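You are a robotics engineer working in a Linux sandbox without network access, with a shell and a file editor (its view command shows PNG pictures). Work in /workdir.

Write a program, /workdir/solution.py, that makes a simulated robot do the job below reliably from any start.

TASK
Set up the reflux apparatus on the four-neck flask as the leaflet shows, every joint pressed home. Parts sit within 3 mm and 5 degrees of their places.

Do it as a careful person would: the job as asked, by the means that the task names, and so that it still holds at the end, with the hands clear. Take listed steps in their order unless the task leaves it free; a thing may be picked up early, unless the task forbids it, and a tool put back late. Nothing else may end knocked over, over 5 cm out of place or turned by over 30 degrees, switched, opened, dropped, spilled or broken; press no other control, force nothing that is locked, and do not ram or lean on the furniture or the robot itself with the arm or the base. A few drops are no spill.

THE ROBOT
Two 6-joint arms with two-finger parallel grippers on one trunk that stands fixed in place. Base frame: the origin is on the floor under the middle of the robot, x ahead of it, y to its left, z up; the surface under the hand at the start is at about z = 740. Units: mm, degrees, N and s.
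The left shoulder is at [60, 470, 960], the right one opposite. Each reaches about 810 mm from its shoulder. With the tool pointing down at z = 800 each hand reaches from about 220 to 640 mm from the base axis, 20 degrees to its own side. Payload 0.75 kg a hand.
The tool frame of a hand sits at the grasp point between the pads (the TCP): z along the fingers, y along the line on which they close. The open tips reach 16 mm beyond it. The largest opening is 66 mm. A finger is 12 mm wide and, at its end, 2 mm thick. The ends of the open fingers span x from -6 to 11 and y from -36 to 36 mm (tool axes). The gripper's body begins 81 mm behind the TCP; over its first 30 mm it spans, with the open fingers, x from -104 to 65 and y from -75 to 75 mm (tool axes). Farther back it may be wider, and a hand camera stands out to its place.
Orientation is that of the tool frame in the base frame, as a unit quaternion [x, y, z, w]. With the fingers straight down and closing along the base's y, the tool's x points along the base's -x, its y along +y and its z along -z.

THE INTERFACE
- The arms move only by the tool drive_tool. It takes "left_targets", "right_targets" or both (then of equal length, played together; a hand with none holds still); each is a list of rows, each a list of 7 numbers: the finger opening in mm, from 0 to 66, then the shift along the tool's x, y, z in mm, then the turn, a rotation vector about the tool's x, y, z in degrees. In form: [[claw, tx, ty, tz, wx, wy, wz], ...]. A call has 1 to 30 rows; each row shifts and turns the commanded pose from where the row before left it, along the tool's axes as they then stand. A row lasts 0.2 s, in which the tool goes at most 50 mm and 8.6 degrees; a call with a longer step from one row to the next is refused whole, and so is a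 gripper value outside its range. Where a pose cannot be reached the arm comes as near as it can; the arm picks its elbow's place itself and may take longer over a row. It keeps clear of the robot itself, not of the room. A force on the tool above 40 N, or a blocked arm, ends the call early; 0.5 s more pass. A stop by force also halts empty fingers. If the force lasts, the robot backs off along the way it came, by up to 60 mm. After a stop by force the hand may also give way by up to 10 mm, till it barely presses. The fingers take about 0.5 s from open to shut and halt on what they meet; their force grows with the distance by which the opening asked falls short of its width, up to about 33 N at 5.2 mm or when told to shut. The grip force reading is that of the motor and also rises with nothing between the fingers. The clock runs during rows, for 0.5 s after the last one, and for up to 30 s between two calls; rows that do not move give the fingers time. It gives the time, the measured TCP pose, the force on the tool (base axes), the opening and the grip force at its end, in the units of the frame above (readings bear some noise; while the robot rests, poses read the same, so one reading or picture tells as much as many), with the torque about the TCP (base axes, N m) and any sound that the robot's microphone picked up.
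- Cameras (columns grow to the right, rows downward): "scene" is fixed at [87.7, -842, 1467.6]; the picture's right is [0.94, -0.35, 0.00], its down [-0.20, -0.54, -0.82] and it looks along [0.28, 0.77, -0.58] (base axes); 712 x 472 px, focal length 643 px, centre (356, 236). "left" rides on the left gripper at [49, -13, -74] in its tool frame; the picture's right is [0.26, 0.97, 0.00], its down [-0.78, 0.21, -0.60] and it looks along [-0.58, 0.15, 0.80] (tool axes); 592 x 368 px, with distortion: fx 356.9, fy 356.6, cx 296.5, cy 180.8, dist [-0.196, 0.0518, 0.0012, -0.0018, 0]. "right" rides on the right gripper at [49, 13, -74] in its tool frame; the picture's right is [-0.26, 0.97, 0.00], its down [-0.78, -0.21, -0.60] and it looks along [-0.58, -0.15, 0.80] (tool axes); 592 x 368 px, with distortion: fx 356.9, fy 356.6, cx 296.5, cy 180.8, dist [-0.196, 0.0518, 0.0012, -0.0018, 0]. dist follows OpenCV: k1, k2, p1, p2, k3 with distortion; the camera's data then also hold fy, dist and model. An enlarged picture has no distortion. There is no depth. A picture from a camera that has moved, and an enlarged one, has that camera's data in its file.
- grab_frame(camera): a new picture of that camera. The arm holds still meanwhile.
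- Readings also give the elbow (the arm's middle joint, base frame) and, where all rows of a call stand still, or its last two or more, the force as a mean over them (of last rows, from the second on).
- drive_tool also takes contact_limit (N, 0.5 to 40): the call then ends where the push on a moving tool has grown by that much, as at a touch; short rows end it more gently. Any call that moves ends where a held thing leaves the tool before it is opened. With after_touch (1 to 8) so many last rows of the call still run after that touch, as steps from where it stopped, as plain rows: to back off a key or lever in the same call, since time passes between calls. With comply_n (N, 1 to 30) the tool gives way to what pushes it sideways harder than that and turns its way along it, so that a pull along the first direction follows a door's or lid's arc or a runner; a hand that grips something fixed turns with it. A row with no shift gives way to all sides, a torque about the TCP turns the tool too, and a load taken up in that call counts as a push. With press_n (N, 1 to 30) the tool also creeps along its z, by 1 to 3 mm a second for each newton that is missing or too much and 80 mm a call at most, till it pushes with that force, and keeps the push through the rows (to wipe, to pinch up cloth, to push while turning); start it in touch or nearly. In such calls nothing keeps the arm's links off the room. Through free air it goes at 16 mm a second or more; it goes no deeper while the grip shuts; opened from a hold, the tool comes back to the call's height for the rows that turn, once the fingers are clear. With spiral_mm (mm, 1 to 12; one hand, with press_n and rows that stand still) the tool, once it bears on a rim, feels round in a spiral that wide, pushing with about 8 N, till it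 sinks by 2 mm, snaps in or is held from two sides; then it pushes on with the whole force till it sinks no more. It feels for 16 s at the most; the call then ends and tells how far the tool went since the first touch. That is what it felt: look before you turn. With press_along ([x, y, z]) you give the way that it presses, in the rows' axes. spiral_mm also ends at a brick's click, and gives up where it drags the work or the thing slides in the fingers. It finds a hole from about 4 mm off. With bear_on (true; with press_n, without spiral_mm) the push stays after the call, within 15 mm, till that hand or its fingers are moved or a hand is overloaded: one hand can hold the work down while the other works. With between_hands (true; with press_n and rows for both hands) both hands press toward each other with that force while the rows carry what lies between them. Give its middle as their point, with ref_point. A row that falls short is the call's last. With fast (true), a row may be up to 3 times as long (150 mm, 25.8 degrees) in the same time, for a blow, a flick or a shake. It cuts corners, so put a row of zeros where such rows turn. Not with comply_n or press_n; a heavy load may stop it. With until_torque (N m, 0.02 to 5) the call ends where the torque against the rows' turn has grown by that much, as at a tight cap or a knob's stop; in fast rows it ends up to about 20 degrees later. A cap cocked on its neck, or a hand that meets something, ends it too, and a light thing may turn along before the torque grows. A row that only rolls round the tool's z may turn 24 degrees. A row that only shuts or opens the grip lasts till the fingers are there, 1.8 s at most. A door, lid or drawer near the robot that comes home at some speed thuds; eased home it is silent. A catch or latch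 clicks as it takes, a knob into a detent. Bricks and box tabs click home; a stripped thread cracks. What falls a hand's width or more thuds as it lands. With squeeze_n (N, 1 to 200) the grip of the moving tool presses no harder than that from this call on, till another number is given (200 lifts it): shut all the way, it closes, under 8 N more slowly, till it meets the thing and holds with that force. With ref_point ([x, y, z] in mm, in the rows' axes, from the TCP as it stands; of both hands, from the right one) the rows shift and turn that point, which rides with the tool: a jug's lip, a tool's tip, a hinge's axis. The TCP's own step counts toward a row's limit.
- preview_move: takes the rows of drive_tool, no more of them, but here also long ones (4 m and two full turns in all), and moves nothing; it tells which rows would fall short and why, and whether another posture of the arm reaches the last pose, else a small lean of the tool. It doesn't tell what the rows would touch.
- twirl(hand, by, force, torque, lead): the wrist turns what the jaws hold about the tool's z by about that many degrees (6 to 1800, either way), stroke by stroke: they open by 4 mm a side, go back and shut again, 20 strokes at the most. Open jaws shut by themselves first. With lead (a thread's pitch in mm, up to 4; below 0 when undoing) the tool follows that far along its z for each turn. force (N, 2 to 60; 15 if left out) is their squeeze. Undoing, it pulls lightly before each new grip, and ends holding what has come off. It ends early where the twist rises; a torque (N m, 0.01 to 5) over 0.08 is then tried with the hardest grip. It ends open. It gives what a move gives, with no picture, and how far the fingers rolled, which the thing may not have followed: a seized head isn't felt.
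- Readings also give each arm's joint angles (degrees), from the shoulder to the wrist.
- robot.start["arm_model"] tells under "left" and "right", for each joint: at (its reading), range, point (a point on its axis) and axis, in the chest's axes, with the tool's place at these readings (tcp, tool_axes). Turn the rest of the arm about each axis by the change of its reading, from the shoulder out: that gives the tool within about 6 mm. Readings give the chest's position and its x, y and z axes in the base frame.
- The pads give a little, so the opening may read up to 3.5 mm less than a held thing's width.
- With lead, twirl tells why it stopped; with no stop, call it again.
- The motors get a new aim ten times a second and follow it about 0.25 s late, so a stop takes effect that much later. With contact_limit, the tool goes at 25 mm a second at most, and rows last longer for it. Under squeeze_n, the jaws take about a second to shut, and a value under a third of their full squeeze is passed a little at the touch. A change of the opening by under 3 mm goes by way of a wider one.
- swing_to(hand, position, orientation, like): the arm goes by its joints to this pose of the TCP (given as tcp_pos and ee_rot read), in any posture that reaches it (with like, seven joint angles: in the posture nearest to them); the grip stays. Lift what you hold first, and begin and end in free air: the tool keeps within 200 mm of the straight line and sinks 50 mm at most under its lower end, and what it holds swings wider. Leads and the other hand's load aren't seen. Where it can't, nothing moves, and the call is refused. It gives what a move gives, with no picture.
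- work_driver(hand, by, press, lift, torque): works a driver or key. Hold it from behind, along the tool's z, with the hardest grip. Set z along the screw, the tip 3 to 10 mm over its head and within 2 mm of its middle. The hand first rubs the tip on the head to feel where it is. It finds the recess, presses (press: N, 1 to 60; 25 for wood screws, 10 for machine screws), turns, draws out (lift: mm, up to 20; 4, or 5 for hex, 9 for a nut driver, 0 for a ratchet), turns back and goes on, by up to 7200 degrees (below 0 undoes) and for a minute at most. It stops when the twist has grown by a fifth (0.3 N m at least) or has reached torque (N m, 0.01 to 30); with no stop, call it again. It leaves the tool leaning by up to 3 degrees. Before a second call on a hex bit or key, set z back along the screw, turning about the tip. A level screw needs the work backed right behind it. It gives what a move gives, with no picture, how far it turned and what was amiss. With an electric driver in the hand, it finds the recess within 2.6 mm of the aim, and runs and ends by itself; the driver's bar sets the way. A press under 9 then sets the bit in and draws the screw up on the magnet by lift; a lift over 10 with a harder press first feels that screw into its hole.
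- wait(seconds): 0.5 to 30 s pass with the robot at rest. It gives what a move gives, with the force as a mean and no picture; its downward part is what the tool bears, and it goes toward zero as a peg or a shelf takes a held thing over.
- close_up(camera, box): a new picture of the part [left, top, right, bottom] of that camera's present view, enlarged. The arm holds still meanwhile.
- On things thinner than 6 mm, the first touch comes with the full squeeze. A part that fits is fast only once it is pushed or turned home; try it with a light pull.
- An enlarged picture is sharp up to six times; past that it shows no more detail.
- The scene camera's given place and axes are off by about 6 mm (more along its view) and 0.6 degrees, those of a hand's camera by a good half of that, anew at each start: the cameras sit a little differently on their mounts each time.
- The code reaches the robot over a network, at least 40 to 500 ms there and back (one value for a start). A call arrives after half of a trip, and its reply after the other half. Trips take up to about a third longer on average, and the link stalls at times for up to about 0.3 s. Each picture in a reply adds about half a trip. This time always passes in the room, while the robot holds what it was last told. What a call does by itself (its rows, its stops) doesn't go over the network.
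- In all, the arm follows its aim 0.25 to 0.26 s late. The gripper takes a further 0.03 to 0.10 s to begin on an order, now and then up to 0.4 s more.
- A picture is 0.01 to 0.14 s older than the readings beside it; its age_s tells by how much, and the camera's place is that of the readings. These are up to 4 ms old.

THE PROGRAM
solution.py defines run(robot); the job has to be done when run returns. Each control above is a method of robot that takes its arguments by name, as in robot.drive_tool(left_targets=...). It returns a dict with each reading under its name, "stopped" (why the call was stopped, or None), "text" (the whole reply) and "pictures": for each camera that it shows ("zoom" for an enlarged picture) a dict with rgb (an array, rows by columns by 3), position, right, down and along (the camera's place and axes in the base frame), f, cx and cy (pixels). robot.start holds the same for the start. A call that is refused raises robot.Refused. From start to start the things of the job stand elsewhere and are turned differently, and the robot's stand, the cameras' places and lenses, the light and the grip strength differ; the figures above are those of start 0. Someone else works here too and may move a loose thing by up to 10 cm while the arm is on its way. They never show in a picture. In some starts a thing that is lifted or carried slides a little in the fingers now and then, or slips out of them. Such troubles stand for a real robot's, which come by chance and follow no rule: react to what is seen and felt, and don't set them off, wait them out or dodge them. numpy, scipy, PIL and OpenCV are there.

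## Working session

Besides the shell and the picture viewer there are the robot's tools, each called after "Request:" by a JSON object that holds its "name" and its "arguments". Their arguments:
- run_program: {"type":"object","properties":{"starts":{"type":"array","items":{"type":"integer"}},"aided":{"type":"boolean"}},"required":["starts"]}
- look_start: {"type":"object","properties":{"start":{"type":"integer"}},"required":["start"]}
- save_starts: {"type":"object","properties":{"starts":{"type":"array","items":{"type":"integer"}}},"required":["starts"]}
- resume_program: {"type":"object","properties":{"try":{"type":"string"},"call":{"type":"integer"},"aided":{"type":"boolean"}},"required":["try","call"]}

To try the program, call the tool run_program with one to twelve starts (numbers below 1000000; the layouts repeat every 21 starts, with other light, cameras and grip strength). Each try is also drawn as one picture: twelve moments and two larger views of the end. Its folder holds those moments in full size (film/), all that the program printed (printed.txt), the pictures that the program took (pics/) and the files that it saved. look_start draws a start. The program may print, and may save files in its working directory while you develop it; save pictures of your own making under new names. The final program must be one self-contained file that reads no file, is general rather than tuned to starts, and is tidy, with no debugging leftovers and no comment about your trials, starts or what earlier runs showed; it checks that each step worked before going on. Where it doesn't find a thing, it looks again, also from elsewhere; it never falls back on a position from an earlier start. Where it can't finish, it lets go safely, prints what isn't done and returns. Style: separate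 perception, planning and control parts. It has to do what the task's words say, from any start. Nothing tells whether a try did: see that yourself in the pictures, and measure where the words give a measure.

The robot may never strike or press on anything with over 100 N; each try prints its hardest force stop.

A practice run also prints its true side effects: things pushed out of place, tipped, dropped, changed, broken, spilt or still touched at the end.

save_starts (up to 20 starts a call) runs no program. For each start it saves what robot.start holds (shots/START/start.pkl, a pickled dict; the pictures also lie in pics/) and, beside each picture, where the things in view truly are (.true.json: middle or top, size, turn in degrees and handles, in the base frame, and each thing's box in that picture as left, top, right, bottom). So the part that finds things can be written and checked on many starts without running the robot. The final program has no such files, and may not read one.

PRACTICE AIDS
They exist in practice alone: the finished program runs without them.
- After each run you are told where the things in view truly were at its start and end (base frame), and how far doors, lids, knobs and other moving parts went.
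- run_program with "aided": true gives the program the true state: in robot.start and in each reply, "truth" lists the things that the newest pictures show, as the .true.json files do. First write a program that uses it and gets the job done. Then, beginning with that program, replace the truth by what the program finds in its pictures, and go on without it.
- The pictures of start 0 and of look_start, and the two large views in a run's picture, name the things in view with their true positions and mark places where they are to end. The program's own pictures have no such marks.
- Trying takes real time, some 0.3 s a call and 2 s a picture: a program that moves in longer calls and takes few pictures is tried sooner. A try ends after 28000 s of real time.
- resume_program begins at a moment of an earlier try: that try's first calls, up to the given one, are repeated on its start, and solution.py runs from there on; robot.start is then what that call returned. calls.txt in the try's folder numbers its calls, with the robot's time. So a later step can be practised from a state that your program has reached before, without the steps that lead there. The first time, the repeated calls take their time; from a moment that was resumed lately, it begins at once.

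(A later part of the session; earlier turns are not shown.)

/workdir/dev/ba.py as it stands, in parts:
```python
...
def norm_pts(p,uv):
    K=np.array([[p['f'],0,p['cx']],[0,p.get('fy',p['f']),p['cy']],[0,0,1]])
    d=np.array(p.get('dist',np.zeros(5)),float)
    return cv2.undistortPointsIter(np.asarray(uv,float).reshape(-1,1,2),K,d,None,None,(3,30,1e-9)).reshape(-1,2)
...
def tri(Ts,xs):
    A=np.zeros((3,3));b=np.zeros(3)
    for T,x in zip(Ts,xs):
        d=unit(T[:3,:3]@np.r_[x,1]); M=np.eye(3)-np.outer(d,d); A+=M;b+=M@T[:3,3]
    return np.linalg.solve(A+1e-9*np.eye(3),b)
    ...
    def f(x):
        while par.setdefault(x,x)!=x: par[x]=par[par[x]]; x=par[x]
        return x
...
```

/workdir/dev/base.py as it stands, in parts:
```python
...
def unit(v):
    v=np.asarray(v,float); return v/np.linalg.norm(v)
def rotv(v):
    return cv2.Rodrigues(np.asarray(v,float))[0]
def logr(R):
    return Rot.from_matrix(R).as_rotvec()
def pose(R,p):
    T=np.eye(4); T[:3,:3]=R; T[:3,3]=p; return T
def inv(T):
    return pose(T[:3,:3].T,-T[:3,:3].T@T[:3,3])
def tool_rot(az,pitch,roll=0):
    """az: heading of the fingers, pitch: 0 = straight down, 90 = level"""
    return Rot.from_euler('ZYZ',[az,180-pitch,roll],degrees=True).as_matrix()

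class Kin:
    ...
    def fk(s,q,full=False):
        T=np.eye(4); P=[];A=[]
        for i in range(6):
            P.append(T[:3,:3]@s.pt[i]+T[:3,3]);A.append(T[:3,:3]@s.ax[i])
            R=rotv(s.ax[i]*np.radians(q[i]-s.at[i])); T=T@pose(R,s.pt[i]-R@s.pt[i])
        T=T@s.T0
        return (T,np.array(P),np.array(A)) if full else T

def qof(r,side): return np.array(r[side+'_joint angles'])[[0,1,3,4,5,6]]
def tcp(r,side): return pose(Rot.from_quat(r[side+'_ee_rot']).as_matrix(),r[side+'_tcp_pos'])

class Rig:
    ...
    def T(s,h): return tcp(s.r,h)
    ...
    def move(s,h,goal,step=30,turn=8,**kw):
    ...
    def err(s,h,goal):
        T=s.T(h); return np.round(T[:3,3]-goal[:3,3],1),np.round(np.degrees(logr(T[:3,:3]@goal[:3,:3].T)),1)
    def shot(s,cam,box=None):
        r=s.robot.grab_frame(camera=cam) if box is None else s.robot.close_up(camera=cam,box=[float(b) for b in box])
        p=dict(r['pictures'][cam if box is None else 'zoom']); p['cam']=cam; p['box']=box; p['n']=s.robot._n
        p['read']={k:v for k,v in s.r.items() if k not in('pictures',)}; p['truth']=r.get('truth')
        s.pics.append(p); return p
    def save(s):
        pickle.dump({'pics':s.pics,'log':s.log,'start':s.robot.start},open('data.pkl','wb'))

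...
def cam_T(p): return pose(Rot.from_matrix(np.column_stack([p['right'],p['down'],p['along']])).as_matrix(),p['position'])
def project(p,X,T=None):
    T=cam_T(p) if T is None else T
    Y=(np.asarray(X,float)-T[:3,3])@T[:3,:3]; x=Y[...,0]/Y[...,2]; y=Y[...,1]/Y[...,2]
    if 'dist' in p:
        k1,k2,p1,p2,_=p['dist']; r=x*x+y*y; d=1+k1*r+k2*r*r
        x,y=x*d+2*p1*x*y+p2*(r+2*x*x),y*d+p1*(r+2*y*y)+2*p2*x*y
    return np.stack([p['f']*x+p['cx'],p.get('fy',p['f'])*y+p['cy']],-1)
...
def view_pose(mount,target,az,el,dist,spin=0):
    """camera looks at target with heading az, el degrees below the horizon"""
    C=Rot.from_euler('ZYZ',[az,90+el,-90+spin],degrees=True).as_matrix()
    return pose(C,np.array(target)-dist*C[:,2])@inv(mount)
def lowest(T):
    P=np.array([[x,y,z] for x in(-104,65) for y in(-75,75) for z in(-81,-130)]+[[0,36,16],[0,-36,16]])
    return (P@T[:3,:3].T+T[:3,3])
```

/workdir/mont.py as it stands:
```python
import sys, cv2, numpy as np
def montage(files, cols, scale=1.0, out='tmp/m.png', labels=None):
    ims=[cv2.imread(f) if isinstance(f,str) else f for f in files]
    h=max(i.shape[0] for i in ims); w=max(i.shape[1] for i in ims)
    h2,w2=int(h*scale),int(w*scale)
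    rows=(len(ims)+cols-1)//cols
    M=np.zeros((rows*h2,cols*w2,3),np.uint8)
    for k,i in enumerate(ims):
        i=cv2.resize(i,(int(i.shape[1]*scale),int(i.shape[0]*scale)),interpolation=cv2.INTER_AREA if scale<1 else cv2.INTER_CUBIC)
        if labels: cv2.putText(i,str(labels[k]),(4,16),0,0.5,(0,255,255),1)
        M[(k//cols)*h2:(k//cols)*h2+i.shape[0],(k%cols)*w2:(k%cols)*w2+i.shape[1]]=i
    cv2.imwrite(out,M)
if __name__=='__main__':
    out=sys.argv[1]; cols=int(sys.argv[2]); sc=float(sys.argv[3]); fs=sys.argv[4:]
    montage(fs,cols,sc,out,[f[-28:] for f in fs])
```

```bash
cd /workdir; cat > tmp/fit.py <<'EOF'
import sys; sys.path.insert(0,'/workdir/dev')
from ba import *
from scipy.optimize import least_squares
np.set_printoptions(precision=2,suppress=True,linewidth=200)
D=pickle.load(open(sys.argv[1]+'/ba.pkl','rb')); st=D['start']
for h in ('right','left'):
    k=Kin(st,h); P=[p for p in D['pics'] if p['cam']==h and p['inl']>35]
    print(h,len(P))
    for p in P[:12]:
        C=cam_T(p);T=p['T'];A=tcp(p['read'],h); At=T@inv(C)@A
        print(qof(p['read'],h),'tool-frame rot',np.degrees(logr(A[:3,:3].T@At[:3,:3])),'tcp err',At[:3,3]-A[:3,3])
    def model(x,p):
        q=qof(p['read'],h); F,Pt,Ax=k.fk(q,True); C=cam_T(p)
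        com=[(Pt[1]+Pt[2])/2,(Pt[2]+Pt[4])/2,(Pt[4]+F[:3,3])/2]; ms=[.8,.7,.9]; first=[1,2,4]
        tau=np.array([sum(m*np.cross(c-Pt[i],[0,0,-9.8e-3])@Ax[i] for c,m,f in zip(com,ms,first) if i<=f) for i in range(6)])
        E=k.fk(q+x[:6]+x[12:18]*tau)@inv(F)
        return pose(rotv(np.radians(x[21:24])),x[18:21])@E@C@pose(rotv(np.radians(x[9:12])),x[6:9])
    for name,sg in (('offs+mount',[3]*6+[3]*3+[.4]*3+[1e-3]*6+[1e-3]*6),('+sag',[3]*6+[3]*3+[.4]*3+[1]*6+[1e-3]*6),('+base',[3]*6+[3]*3+[.4]*3+[1]*6+[10]*3+[2]*3),('+mountfree',[3]*6+[10]*3+[4]*3+[1]*6+[10]*3+[2]*3)):
        def res(x):
            r=[]
            for p in P:
                M=model(x,p); T=p['T']; pt=np.array([0,0,400,1]); r.append(np.r_[((M-T)@pt)[:3],np.degrees(logr(M[:3,:3]@T[:3,:3].T))*3])
            return np.array(r)
        s=least_squares(lambda x:np.r_[res(x).ravel(),x/sg],np.zeros(24),loss='soft_l1')
        print(name,'rms',np.sqrt((res(s.x)**2).mean(0))/[1,1,1,3,3,3],'\n   ',s.x[:6],s.x[6:12],s.x[12:18],s.x[18:])
EOF
python3 tmp/fit.py runs/005_start0
```

```text
right 30
[ 39.9  23.3  55.4  21.6  83.8 110.4] tool-frame rot [ 1.41 -1.49 -0.83] tcp err [ 2.81 -2.57 -4.49]
[ 36.6  11.   76.3  11.7  62.6 146.5] tool-frame rot [ 0.35 -2.29 -1.35] tcp err [ 1.68 -2.5  -6.45]
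[17.2  9.6 84.7 51.8 62.7 91.2] tool-frame rot [ 1.85 -1.64 -0.99] tcp err [ 1.26  3.58 -7.35]
[ 60.6  26.2  63.3  12.9  43.2 140.6] tool-frame rot [ 0.53 -1.48 -1.33] tcp err [ 0.51  2.99 -5.18]
[  6.8  -9.  110.1  57.9  63.4  80.4] tool-frame rot [ 2.06 -1.44 -0.97] tcp err [-0.49  3.52 -6.25]
[ 62.8  18.   78.4   5.1  30.3 168.6] tool-frame rot [ 0.05 -1.65 -1.54] tcp err [-0.47  3.59 -6.1 ]
[ 53.5  24.9  65.5  29.2  59.9 112.8] tool-frame rot [ 1.63 -1.7  -1.17] tcp err [ 0.97  4.99 -5.85]
[-10.2 -34.1 128.9  57.4  63.7  75.9] tool-frame rot [ 2.19 -1.61 -1.03] tcp err [ 1.54  2.6  -4.5 ]
[ 20.7 -16.5 100.6  13.1  71.  144.6] tool-frame rot [ 0.26 -2.49 -1.28] tcp err [-0.18 -5.84 -4.96]
[ 50.8   4.6  88.4  16.6  49.6 144.9] tool-frame rot [ 0.6  -1.89 -1.37] tcp err [ 0.85 -0.73 -5.49]
[ 45.9 -17.  116.1  23.3  23.1 141. ] tool-frame rot [ 1.16 -1.82 -1.56] tcp err [ 2.46  2.39 -4.53]
[28.3 21.3 57.2 44.1 89.1 88.9] tool-frame rot [ 1.82 -1.09 -0.44] tcp err [ 1.54  1.6  -5.91]
offs+mount rms [1.16 2.37 1.09 0.27 0.36 0.1 ] 
    [ 0.6   0.19  0.   -1.27  1.18 -0.17] [ 5.08 -1.57  0.78 -0.36  0.01 -0.04] [ 0. -0. -0.  0. -0.  0.] [-0.  0.  0. -0.  0. -0.]
+sag rms [0.91 1.93 1.11 0.27 0.22 0.1 ] 
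    [ 0.59  1.42  1.07 -1.17  1.45 -0.22] [ 3.71  0.4   0.12 -0.28  0.18  0.06] [-0.   -0.11 -0.43 -0.01 -0.05 -0.  ] [-0. -0.  0. -0. -0. -0.]
+base rms [0.54 0.82 0.81 0.17 0.16 0.07] 
    [ 1.92  0.94 -1.24 -1.43  1.16 -0.61] [ 3.09 -0.97  7.91  0.03  0.07 -0.02] [-0.   -0.11  0.16  0.15  0.13 -0.  ] [-6.64 -3.74 10.06 -0.31  0.96 -1.62]
+mountfree rms [0.54 0.79 0.8  0.17 0.17 0.08] 
    [ 1.9   0.97 -1.33 -1.43  1.13  0.44] [ 2.34 -1.18  8.51  0.05  0.69 -0.88] [ 0.   -0.11  0.18  0.23  0.17 -0.  ] [-6.61 -3.5  11.   -0.29  0.94 -1.6 ]
left 15
[ 52.2  25.4  63.8   8.7  51.4 147.6] tool-frame rot [ 0.38 -2.59  5.19] tcp err [ 1.33  1.47 -0.54]
[ 54.2  36.1  41.1  21.6  65.9 127.4] tool-frame rot [-0.36 -3.09  4.17] tcp err [ 2.04 -1.68 -1.86]
[ 39.3   8.1  73.2  13.8  71.5 131.7] tool-frame rot [ 0.05 -2.73  4.22] tcp err [4.79 6.7  2.75]
[ 55.   10.1  83.1  -2.9  57.8 168.6] tool-frame rot [ 1.72 -1.89  5.28] tcp err [1.94 5.49 3.91]
[ 40.2   6.1  82.5  25.6  50.2 136.7] tool-frame rot [ 0.01 -3.25  5.02] tcp err [ 2.67  1.92 -0.64]
[ 46.3  22.6  64.9  24.2  71.8 118.8] tool-frame rot [-0.62 -3.25  4.03] tcp err [ 1.54  1.67 -1.95]
[ 49.8  14.3  75.5  25.8  71.1 115.4] tool-frame rot [-0.79 -2.97  4.23] tcp err [ 0.72  4.73 -1.79]
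[ 46.7  26.5  54.3  22.5  54.5 146. ] tool-frame rot [ 0.46 -2.93  4.71] tcp err [ 2.04 -0.27 -2.42]
[ 35.5  12.   83.8   6.2  43.7 162.2] tool-frame rot [ 0.66 -2.46  5.46] tcp err [ 4.65  5.4  -0.95]
[ 59.7  36.5  38.7   1.6  52.5 161.8] tool-frame rot [ 0.9  -2.1   5.08] tcp err [ 0.93 -0.42 -0.44]
[30.4 -5.3 92.6 44.6 83.8 79. ] tool-frame rot [-2.76 -1.84  3.  ] tcp err [ 1.63  6.27 -1.09]
[43.3 30.8 42.3 36.  96.6 97.6] tool-frame rot [-1.8  -2.67  2.61] tcp err [ 1.63 -0.25 -1.11]
offs+mount rms [0.98 2.   0.96 0.21 0.15 0.08] 
    [ 0.79  0.4   0.34 -3.    1.03 -2.69] [-4.15 -1.42 -9.53  0.1   0.05  0.14] [ 0.  0. -0.  0. -0. -0.] [ 0.  0.  0. -0.  0. -0.]
+sag rms [0.84 1.44 0.78 0.28 0.19 0.08] 
    [ 1.04 -0.32 -0.5  -2.98  1.37 -2.52] [-6.38 -1.05 -9.09 -0.14 -0.02  0.09] [-0.    0.07  0.28 -0.12 -1.5   0.  ] [ 0.  0.  0. -0.  0. -0.]
+base rms [0.52 0.98 0.76 0.19 0.12 0.09] 
    [ 1.62  0.61 -0.89 -2.99  0.64 -2.61] [-3.11 -2.8  -0.35  0.25 -0.25 -0.07] [-0.   -0.    0.36  0.45 -0.37  0.  ] [-2.48  6.63 14.87  0.13  0.42  0.41]
+mountfree rms [0.53 0.94 0.75 0.19 0.11 0.08] 
    [ 1.62  0.62 -1.03 -2.97  0.7  -0.67] [-1.83 -3.22 -0.05  0.38 -1.42  1.42] [-0.    0.    0.4   0.76 -0.28  0.  ] [-2.4   6.09 15.82  0.08  0.39  0.37]
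```

```bash
cd /workdir; cat >> dev/base.py <<'EOF'
FIT0={'right':np.array([0.6,0.19,0,-1.27,1.18,-0.17,5.08,-1.57,0.78,-0.36,0.01,-0.04]),'left':np.array([0.79,0.4,0.34,-3.,1.03,-2.69,-4.15,-1.42,-9.53,0.1,0.05,0.14])}
def fit_cam(g,h,p):
    x=FIT0[h];q=qof(p['read'],h);k=g.kin[h]
    return k.fk(q+x[:6])@inv(k.fk(q))@cam_T(p)@pose(rotv(np.radians(x[9:12])),x[6:9])
def swing(g,h,G,like=None):
    kw={} if like is None else {'like':[float(x) for x in np.insert(like,2,0)]}
    g.r=g.robot.swing_to(hand=h,position=[float(x) for x in G[:3,3]],orientation=[float(x) for x in Rot.from_matrix(G[:3,:3]).as_quat()],**kw); g.cmd[h]=G.copy()
    if g.r['stopped']: print('STOP',g.r['stopped'])
EOF
cat > solution.py <<'EOF'
import sys
sys.path.insert(0,'/workdir/dev')
from base import *
def run(robot):
    g=Rig(robot)
    M={h:inv(tcp(robot.start,h))@cam_T(robot.start['pictures'][h]) for h in g.cmd}
    park={'left':pose(tool_rot(0,0),[250,520,1120]),'right':pose(tool_rot(0,0),[250,-520,1120])}
    for h in park: g.move(h,park[h])
    def zooms(h,items):
        p=g.shot(h); T=fit_cam(g,h,p); p['Tfit']=T
        for X,size in items:
            u=project(p,X,T); d=np.linalg.norm(X-T[:3,3]); s=size/d*357/2
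            print(h,X,u,s)
            try: z=g.shot(h,[max(0,u[0]-1.6*s),max(0,u[1]-s),min(591,u[0]+1.6*s),min(367,u[1]+s)]); z['Tfit']=T; z['at']=X
            except robot.Refused as e: print(e)
    def go(h,G):
        print(h,G[:3,3].round(),lowest(G)[:,2].min())
        g.move(h,G,40); print(*g.err(h,G),qof(g.r,h))
    fl=np.array([425,-135,860.])
    h='right'
    go(h,view_pose(M[h],fl,60,70,330))
    zooms(h,[(fl,150),(fl-[0,0,60],260)])
    go(h,view_pose(M[h],fl,60,90,330))
    zooms(h,[(fl,150),(fl-[0,0,60],260)])
    go(h,view_pose(M[h],[430,-200,820],85,42,360))
    zooms(h,[(fl,120),(fl-[0,0,20],260),([430,-278,769],75),([501,-217,795],100),([324,-160,762],65),([283,-95,761],65)])
    go(h,view_pose(M[h],[400,-170,830],50,35,340))
    zooms(h,[(fl,120),(fl-[0,0,20],260),([430,-278,769],75),([501,-217,795],100),([324,-160,762],65),([283,-95,761],65)])
    go(h,view_pose(M[h],[380,-150,830],25,35,330))
    zooms(h,[(fl,120),(fl-[0,0,20],260),([430,-278,769],75),([501,-217,795],100),([324,-160,762],65),([283,-95,761],65)])
    go(h,view_pose(M[h],[600,-330,860],20,50,330))
    zooms(h,[([610,-410,810],150),([610,-280,810],150)])
    g.move(h,pose(g.cmd[h][:3,:3],[350,-450,1080]))
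    h='left'
    go(h,view_pose(M[h],[400,120,900],-60,50,370))
    go(h,view_pose(M[h],[400,120,870],-70,32,350))
    L=[([316,131,790],110),([316,131,880],110),([452,132,790],110),([452,132,880],110),([359,70,910],130),([359,70,790],130),(fl,130)]
    zooms(h,L)
    go(h,view_pose(M[h],[370,110,860],-40,30,330))
    zooms(h,L)
    g.save()
EOF
```

```text
(no output)
```

Request:
{"name": "run_program", "arguments": {"starts": [0], "aided": true}}

```text
start 0: the program ran to its end; ended at 31 s after 58 calls; force stops 0; side effects: none; picture: runs/006_start0/film.png
truly, at the start (base frame, mm): red septum middle [283.0, -95.0, 761.0], turned -60.0 degrees; thermometer adapter middle [430.0, -278.0, 769.0], turned -40.0 degrees; dropping funnel middle [452.0, 132.0, 830.0], turned -7.0 degrees; bulb condenser middle [316.0, 131.0, 834.0], turned 168.0 degrees; yellow thermometer middle [359.0, 70.0, 861.0], turned -89.0 degrees; green stopper middle [324.0, -160.0, 762.0], turned -53.0 degrees; drying tube middle [501.0, -217.0, 795.0], turned -82.0 degrees; glassware holder middle [359.0, 70.0, 782.0], turned -89.0 degrees; glassware holder middle [380.0, -350.0, 759.0], turned -90.0 degrees; scrap tray middle [315.0, 295.0, 754.0], turned -90.0 degrees; leaflet middle [637.0, -281.0, 873.0], turned -91.0 degrees; clogged cartridge middle [470.0, 280.0, 770.0], turned -90.0 degrees
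truly, at the end (base frame, mm): red septum middle [283.0, -95.0, 761.0], turned -60.0 degrees; thermometer adapter middle [430.0, -278.0, 769.0], turned -40.0 degrees; dropping funnel middle [452.0, 132.0, 830.0], turned -7.0 degrees; bulb condenser middle [316.0, 131.0, 834.0], turned 168.0 degrees; yellow thermometer middle [359.0, 70.0, 861.0], turned -89.0 degrees; green stopper middle [324.0, -160.0, 762.0], turned -53.0 degrees; drying tube middle [501.0, -217.0, 795.0], turned -82.0 degrees; scrap tray middle [315.0, 295.0, 754.0], turned -90.0 degrees; filter hood middle [450.0, 390.0, 784.0], turned -90.0 degrees; clogged cartridge middle [470.0, 280.0, 770.0], turned -90.0 degrees; glassware holder middle [359.0, 70.0, 782.0], turned -89.0 degrees; leaflet middle [637.0, -281.0, 873.0], turned -91.0 degrees; glassware holder middle [380.0, -350.0, 759.0], turned -90.0 degrees; filter base middle [410.0, 530.0, 817.0], turned -90.0 degrees
[ 425. -135.  860.] [305.6408843 144.1395165] 59.238644483205626
right [ 425. -135.  840.] [305.51899478 161.13802614] 124.96059860438224
right [430, -278, 769] [405.85342587 287.7263242 ] 38.36801625367304
right [501, -217, 795] [406.70609562 205.04555266] 44.660384114191984
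right [324, -160, 762] [241.25612312 272.12477416] 32.025999768150946
right [283, -95, 761] [177.36609928 253.00578249] 29.16463743403065
right [ 202. -233.  972.] 848.4971375134925
[ 65.4 -89.7   8.8] [ 1.1 -0.1 24.1] [ -2.5  -8.5 176.4 128.1  84.9  -4.6]
right [ 425. -135.  860.] [305.22585306 144.24580629] 59.378059730600874
right [ 425. -135.  840.] [305.19776066 161.29759411] 125.25511833565531
right [430, -278, 769] [407.6237159  286.63010295] 38.358170606181105
right [501, -217, 795] [406.73958526 204.00983726] 44.64144870769024
right [324, -160, 762] [242.26577892 273.5120342 ] 32.16990837760802
right [283, -95, 761] [177.4331299  255.21327608] 29.327725657183535
right [ 457. -382. 1048.] 950.0057429845868
[98.1 26.4  2.1] [ 0.8  0.1 24.4] [ -3.6   7.8 113.3 101.1  47.7  45.6]
right [610, -410, 810] [397.96768617 368.25414513] 84.26595921719561
right [610, -280, 810] [288.89629337 265.247074  ] 79.45593428205335
left [ 311.  273. 1117.] 1019.2195052727602
[-1.1  3.   1.3] [-0.4 -0.5 -0.5] [  9.  -37.5 141.3  84.9  49.9  67.3]
left [ 325.  325. 1011.] 881.1779671294397
[-1.4  0.9  4.7] [-0.7 -0.4  0. ] [-12.4  -0.5 152.   99.3  91.2  13.1]
left [316, 131, 790] [353.74196849 265.32795429] 51.10807965085027
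left [316, 131, 880] [358.57171386 194.33134938] 60.068984300428205
left [452, 132, 790] [234.73778973 245.67788349] 47.18475940662733
left [452, 132, 880] [222.50786629 178.45974377] 53.959361722280015
left [359, 70, 910] [326.3400913  133.06330928] 62.502703160545835
left [359, 70, 790] [326.23967766 224.38828359] 53.43697695481951
left [ 425. -135.  860.] [312.94327664 107.58137461] 39.38527795111694
left [212. 242. 983.] 849.3575626656528
[35.2 25.6 11.9] [-0.5  0.1 -8.8] [ 43.2  -7.7 176.4 174.5  85.7 -13.5]
left [316, 131, 790] [328.00007578 287.56141747] 56.46668023195411
left [316, 131, 880] [327.71497828 209.08262646] 67.90685312410899
left [452, 132, 790] [228.54482489 237.62009627] 46.91394403035929
left [452, 132, 880] [215.56501444 168.25979812] 52.88237392051982
left [359, 70, 910] [324.92136761 138.61037598] 68.11758830714061
left [359, 70, 790] [326.22001854 238.26201857] 57.618644541625656
left [ 425. -135.  860.] [363.89832703 115.58483879] 41.81362937382935
```

```bash
cd /workdir; ls runs/006_start0/pics/*.png | wc -l; python3 mont.py tmp/a.png 3 1 $(ls runs/006_start0/pics/*zoom.png | sed -n '1p;3p;4p;5p;6p;7p;8p;9p;10p;11p;12p;17p');  python3 mont.py tmp/b.png 3 1 $(ls runs/006_start0/pics/*zoom.png | tail -n 15)
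```

```text
49
```

View /workdir/tmp/a.png

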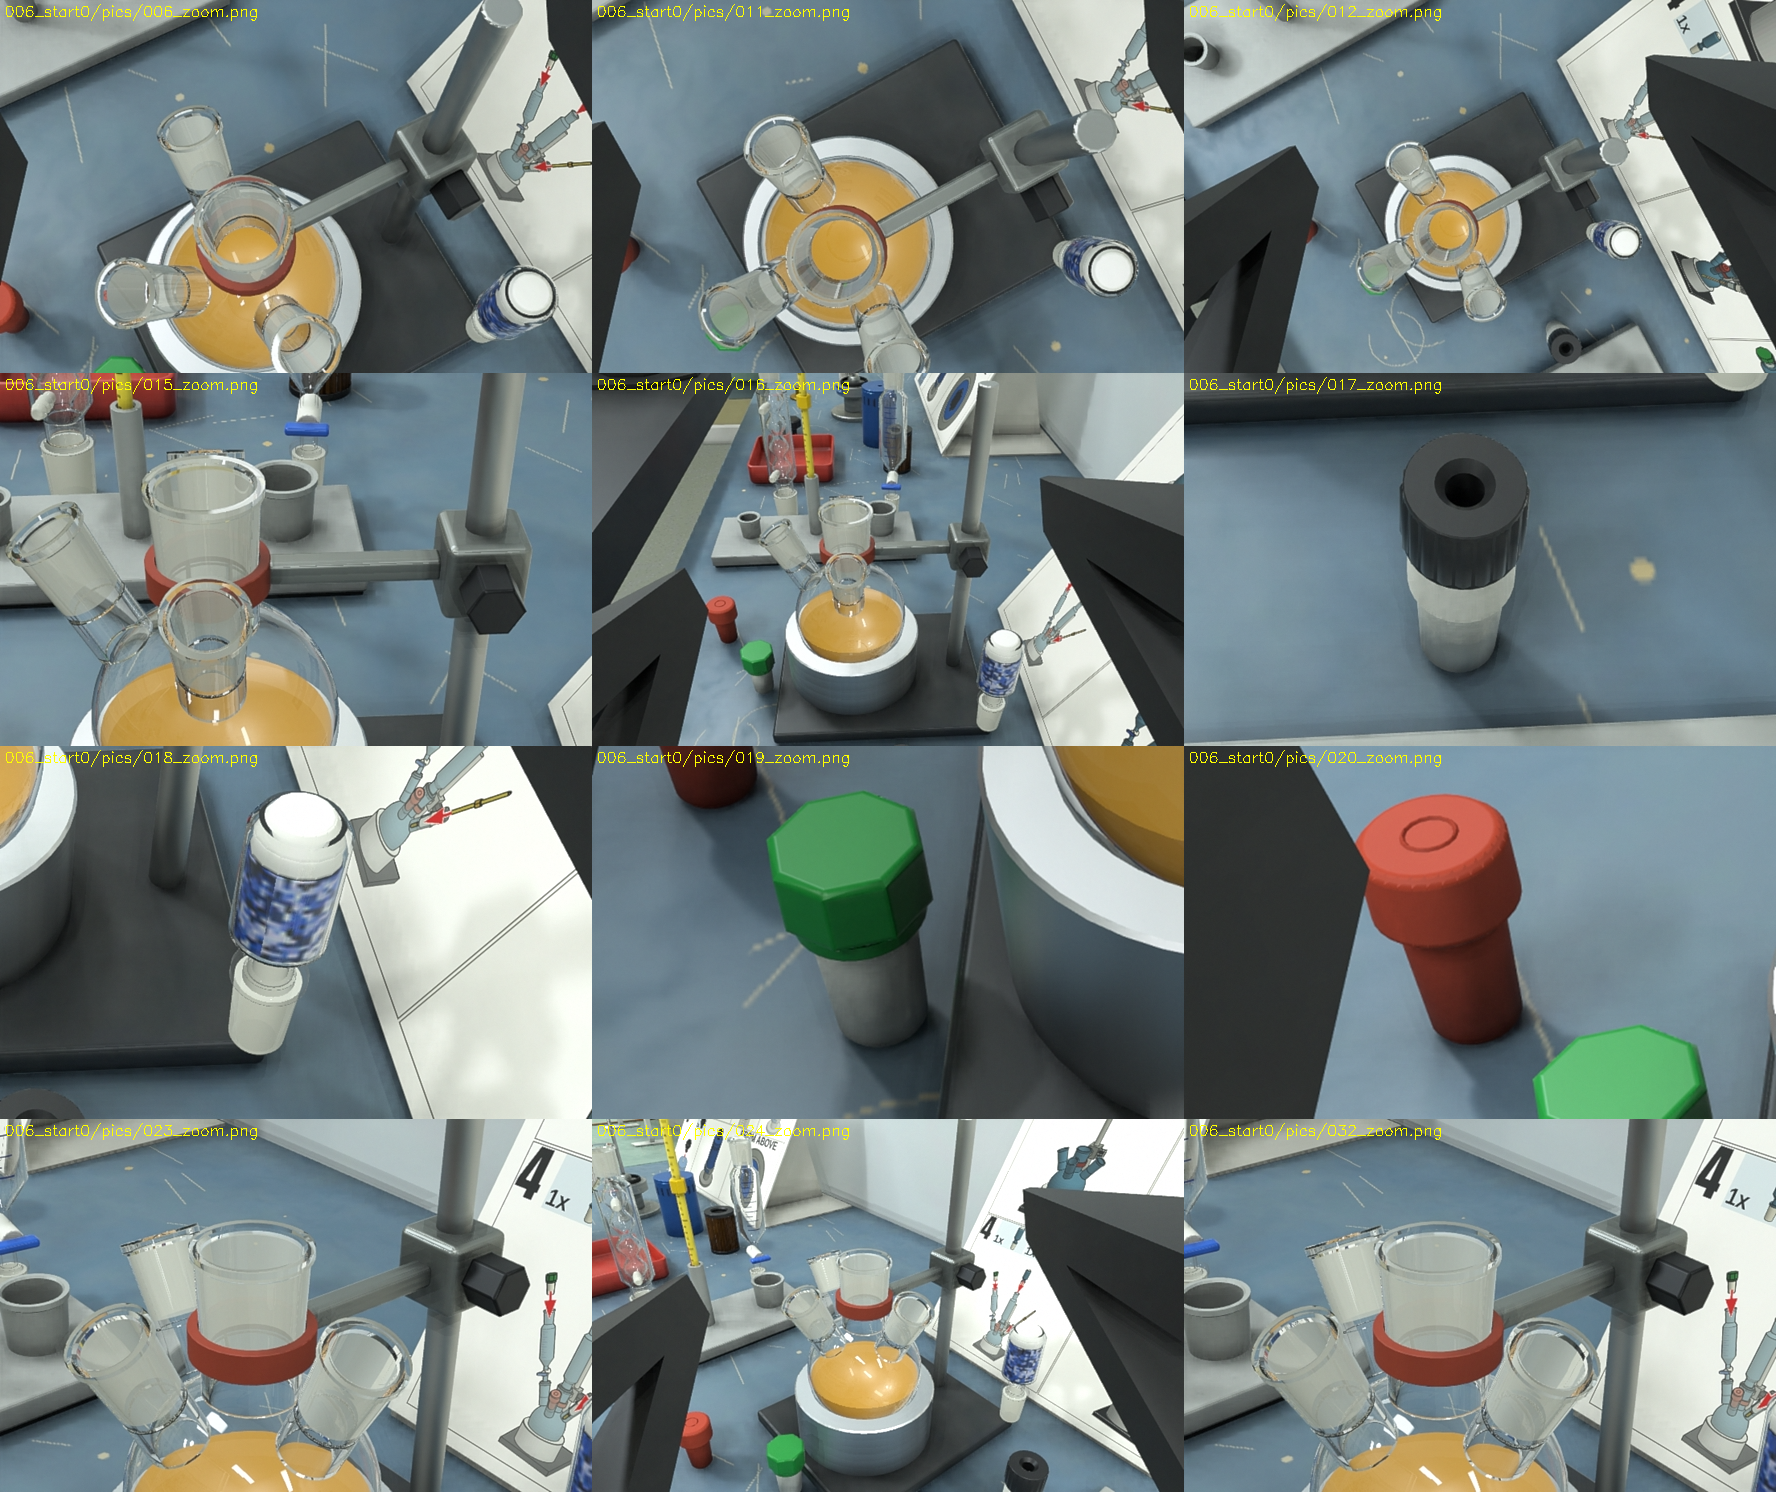

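View /workdir/tmp/b.png

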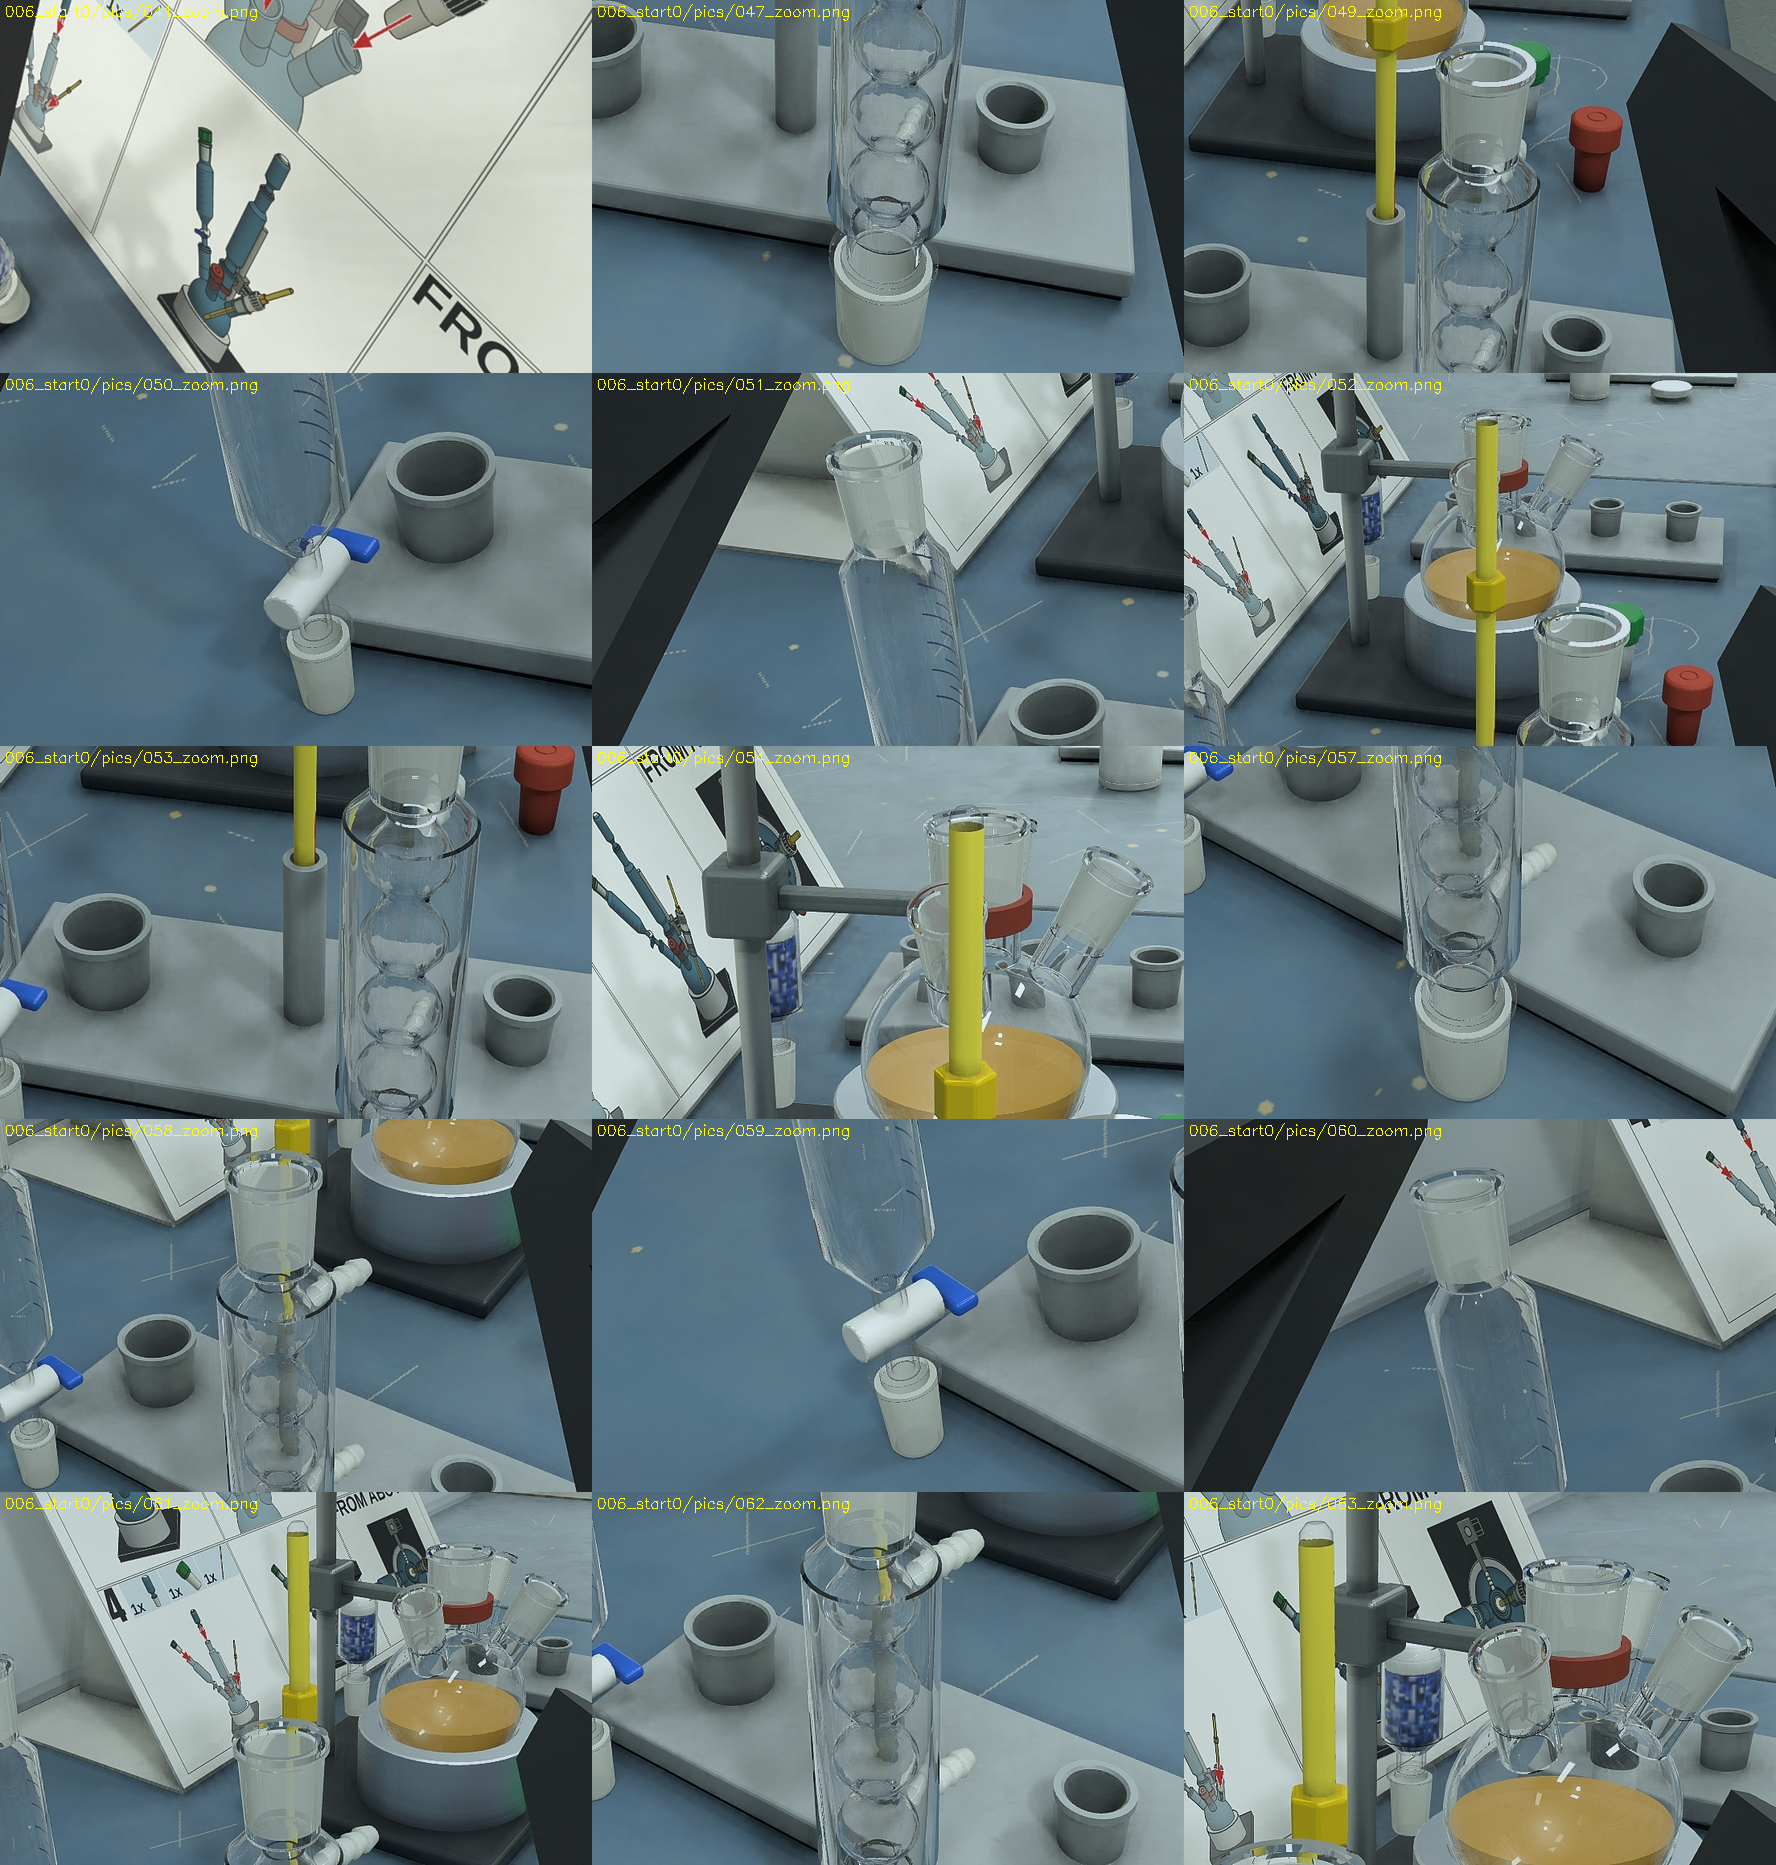

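```bash
cd /workdir; cat > tmp/rect.py <<'EOF'
import sys; sys.path.insert(0,'/workdir/dev')
from base import *
D=pickle.load(open('runs/006_start0/data.pkl','rb')); P=D['pics']
def rect(p,base,z0,z1,w,s=7):
    T=p['Tfit']; v=np.array(base,float)-T[:3,3]; u=unit([v[1],-v[0],0])
    zz,xx=np.meshgrid(np.arange(z1,z0,-1/s),np.arange(-w,w,1/s),indexing='ij')
    uv=(project(p,base+xx[...,None]*u+zz[...,None]*np.array([0,0,1]),T)-.5).astype('f4')
    im=cv2.remap(p['rgb'][...,::-1].copy(),uv[...,0],uv[...,1],cv2.INTER_CUBIC); im=(255*(im/255)**.75).astype('u1')
    for z in range(-(-z0//10)*10,z1,10):
        y=int((z1-z)*s); cv2.line(im,(0,y),(40,y),(0,0,255),1); cv2.line(im,(im.shape[1]-40,y),(im.shape[1],y),(0,0,255),1); cv2.putText(im,str(z),(0,y-2),0,.45,(0,255,255),1)
    for x in range(-w//10*10,w,10):
        X=int((x+w)*s); cv2.line(im,(X,0),(X,20),(0,0,255),1);cv2.line(im,(X,im.shape[0]-20),(X,im.shape[0]),(0,0,255),1)
    return im
by={p['n']:p for p in P}
for p in P:
    if 'at' in p: print(p['n'],list(p['at']),end='; ')
def pick(at): return [p for p in P if 'at' in p and list(p['at'])==at]
ims=[rect(pick([430,-278,769])[1],[430,-278,740],-15,95,25),rect(pick([501,-217,795])[1],[501,-217,752],-15,95,25),rect(pick([324,-160,762])[1],[324,-160,740],-15,95,25),rect(pick([283,-95,761])[0],[283,-95,740],-15,95,25),rect(pick([359,70,910])[0],[359,70,756],110,220,25)]
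cv2.imwrite('tmp/a.png',np.hstack(ims))
ims=[rect(pick([316,131,790])[0],[316,139,740],-15,105,30),rect(pick([316,131,880])[1],[316,139,740],85,205,35),rect(pick([452,132,790])[1],[452,132,740],-15,105,30),rect(pick([452,132,880])[1],[452,132,740],80,200,30)]
cv2.imwrite('tmp/b.png',np.hstack(ims))
EOF
python3 tmp/rect.py >/dev/null
```

```text
(no output)
```

View /workdir/tmp/a.png

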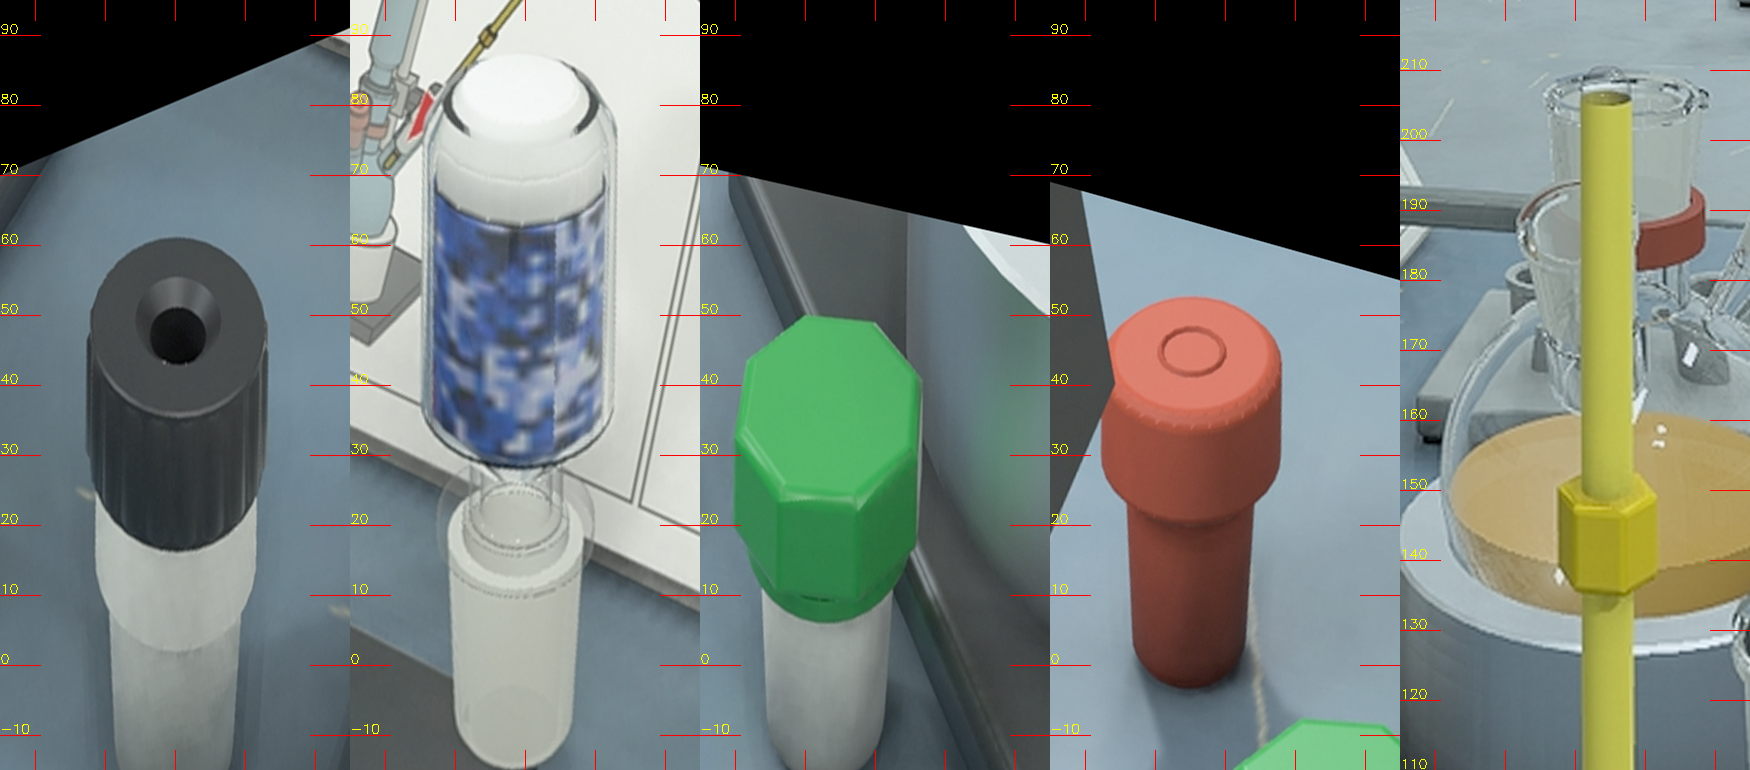

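View /workdir/tmp/b.png

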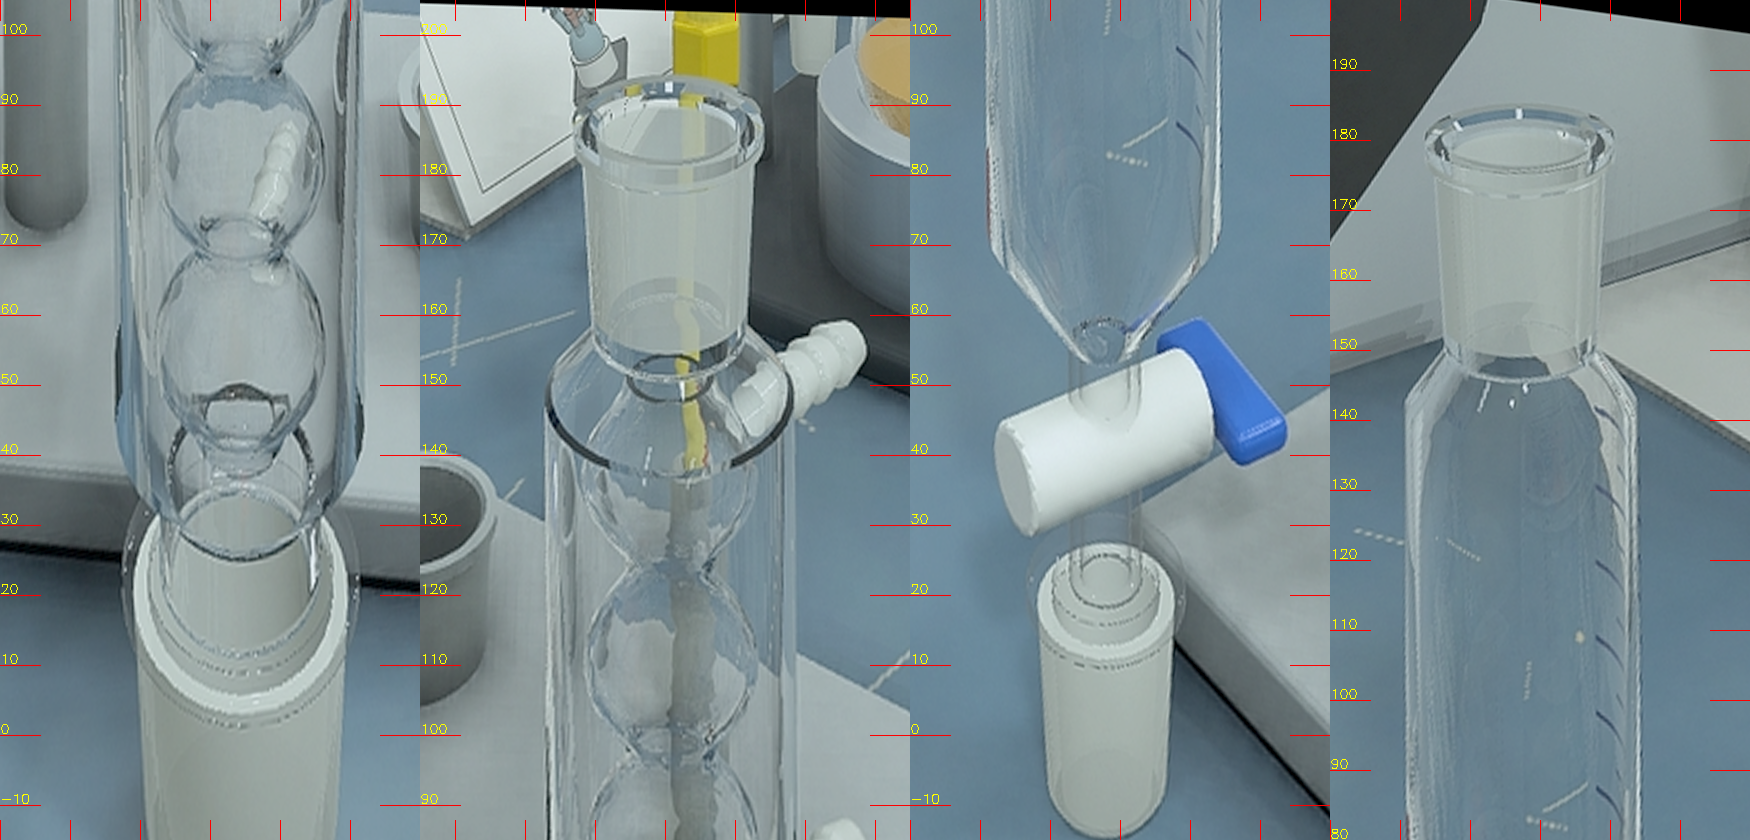

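```bash
cd /workdir; cat > tmp/tri.py <<'EOF'
import sys; sys.path.insert(0,'/workdir/dev')
from ba import *
np.set_printoptions(precision=1,suppress=True,linewidth=200)
D=pickle.load(open('runs/006_start0/data.pkl','rb')); P=D['pics']
import glob
fs=sorted(glob.glob('runs/006_start0/pics/*zoom.png')); Z=[p for p in P if p['box'] is not None]
by={int(f[-12:-9]):p for f,p in zip(fs,Z)}
pts={'centre':{6:(245,222),12:(261,232),16:(253,139),24:(273,141)},'left':{6:(190,128),12:(224,162),54:(352,166),63:(328,153)},'front':{6:(130,293),12:(194,272),16:(185,158),24:(211,181)},
'right':{6:(305,345),12:(303,302),16:(254,197),24:(322,189)},'rodtop':{6:(500,8),12:(429,151),16:(396,11)},'rodfoot':{6:(400,232),16:(363,287)},'bl':{6:(360,121),12:(343,93),16:(356,241)},'fl':{6:(98,247),12:(171,181),24:(166,293)},
'fr':{12:(251,321),16:(182,358)},'br':{12:(428,225),24:(416,294)},'mantle':{16:(258,259),24:(273,271),12:(268,222)},'bosstop':{6:(432,140),15:(486,158),23:(451,116)},'ring':{15:(207,188),23:(252,213),11:(247,246)},
'frontbase':{15:(112,222),23:(155,290)},'rightbase':{15:(215,305),23:(328,296)},'knob':{15:(495,235),23:(505,172),6:(466,205)}}
for k,v in pts.items():
    Ts=[by[n]['Tfit'] for n in v]; xs=[norm_pts(by[n],[v[n]])[0] for n in v]; X=tri(Ts,xs)
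    print(k,X,[ (project(by[n],X,by[n]['Tfit'])-v[n]).round() for n in v])
EOF
python3 tmp/tri.py
```

```text
centre [ 396.5 -148.6  896.4] [array([ 0., -4.]), array([3., 1.]), array([-1.,  1.]), array([-2., -1.])]
left [ 395.  -101.2  886. ] [array([-1., -1.]), array([0., 2.]), array([ 4., -9.]), array([-7., 10.])]
front [ 347.8 -150.   884.2] [array([ 1., -4.]), array([2., 0.]), array([-3.,  2.]), array([-0., -1.])]
right [ 396.4 -198.   882.5] [array([ 2., -1.]), array([1., 0.]), array([-1.,  1.]), array([-2., -1.])]
rodtop [ 483.3 -149.1  974.9] [array([ 1., -2.]), array([ 3., -1.]), array([-3.,  1.])]
rodfoot [ 483.8 -152.   754.8] [array([ 0., -0.]), array([-0.,  0.])]
bl [496.5 -80.4 748.8] [array([-4.,  1.]), array([-5.,  3.]), array([ 7., -1.])]
fl [331.9 -76.3 743.4] [array([-0., -4.]), array([1., 2.]), array([-1.,  1.])]
fr [ 334.6 -216.3  750.9] [array([-0.,  0.]), array([0., 0.])]
br [ 509.2 -214.3  742.6] [array([-6., -2.]), array([ 6., -1.])]
mantle [ 394.4 -147.4  786. ] [array([-1.,  2.]), array([-3., -2.]), array([2., 0.])]
bosstop [ 483.3 -147.8  876.1] [array([ 4., -1.]), array([-4.,  5.]), array([-2., -3.])]
ring [ 396.6 -146.8  868.4] [array([1., 5.]), array([-6., -5.]), array([3., 1.])]
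frontbase [ 364.  -142.4  852.6] [array([-1.,  9.]), array([ -2., -10.])]
rightbase [ 398.  -184.7  853.7] [array([ 0., -4.]), array([1., 3.])]
knob [ 482.8 -175.6  866. ] [array([-2.,  4.]), array([ 1., -3.]), array([-1., -1.])]
```

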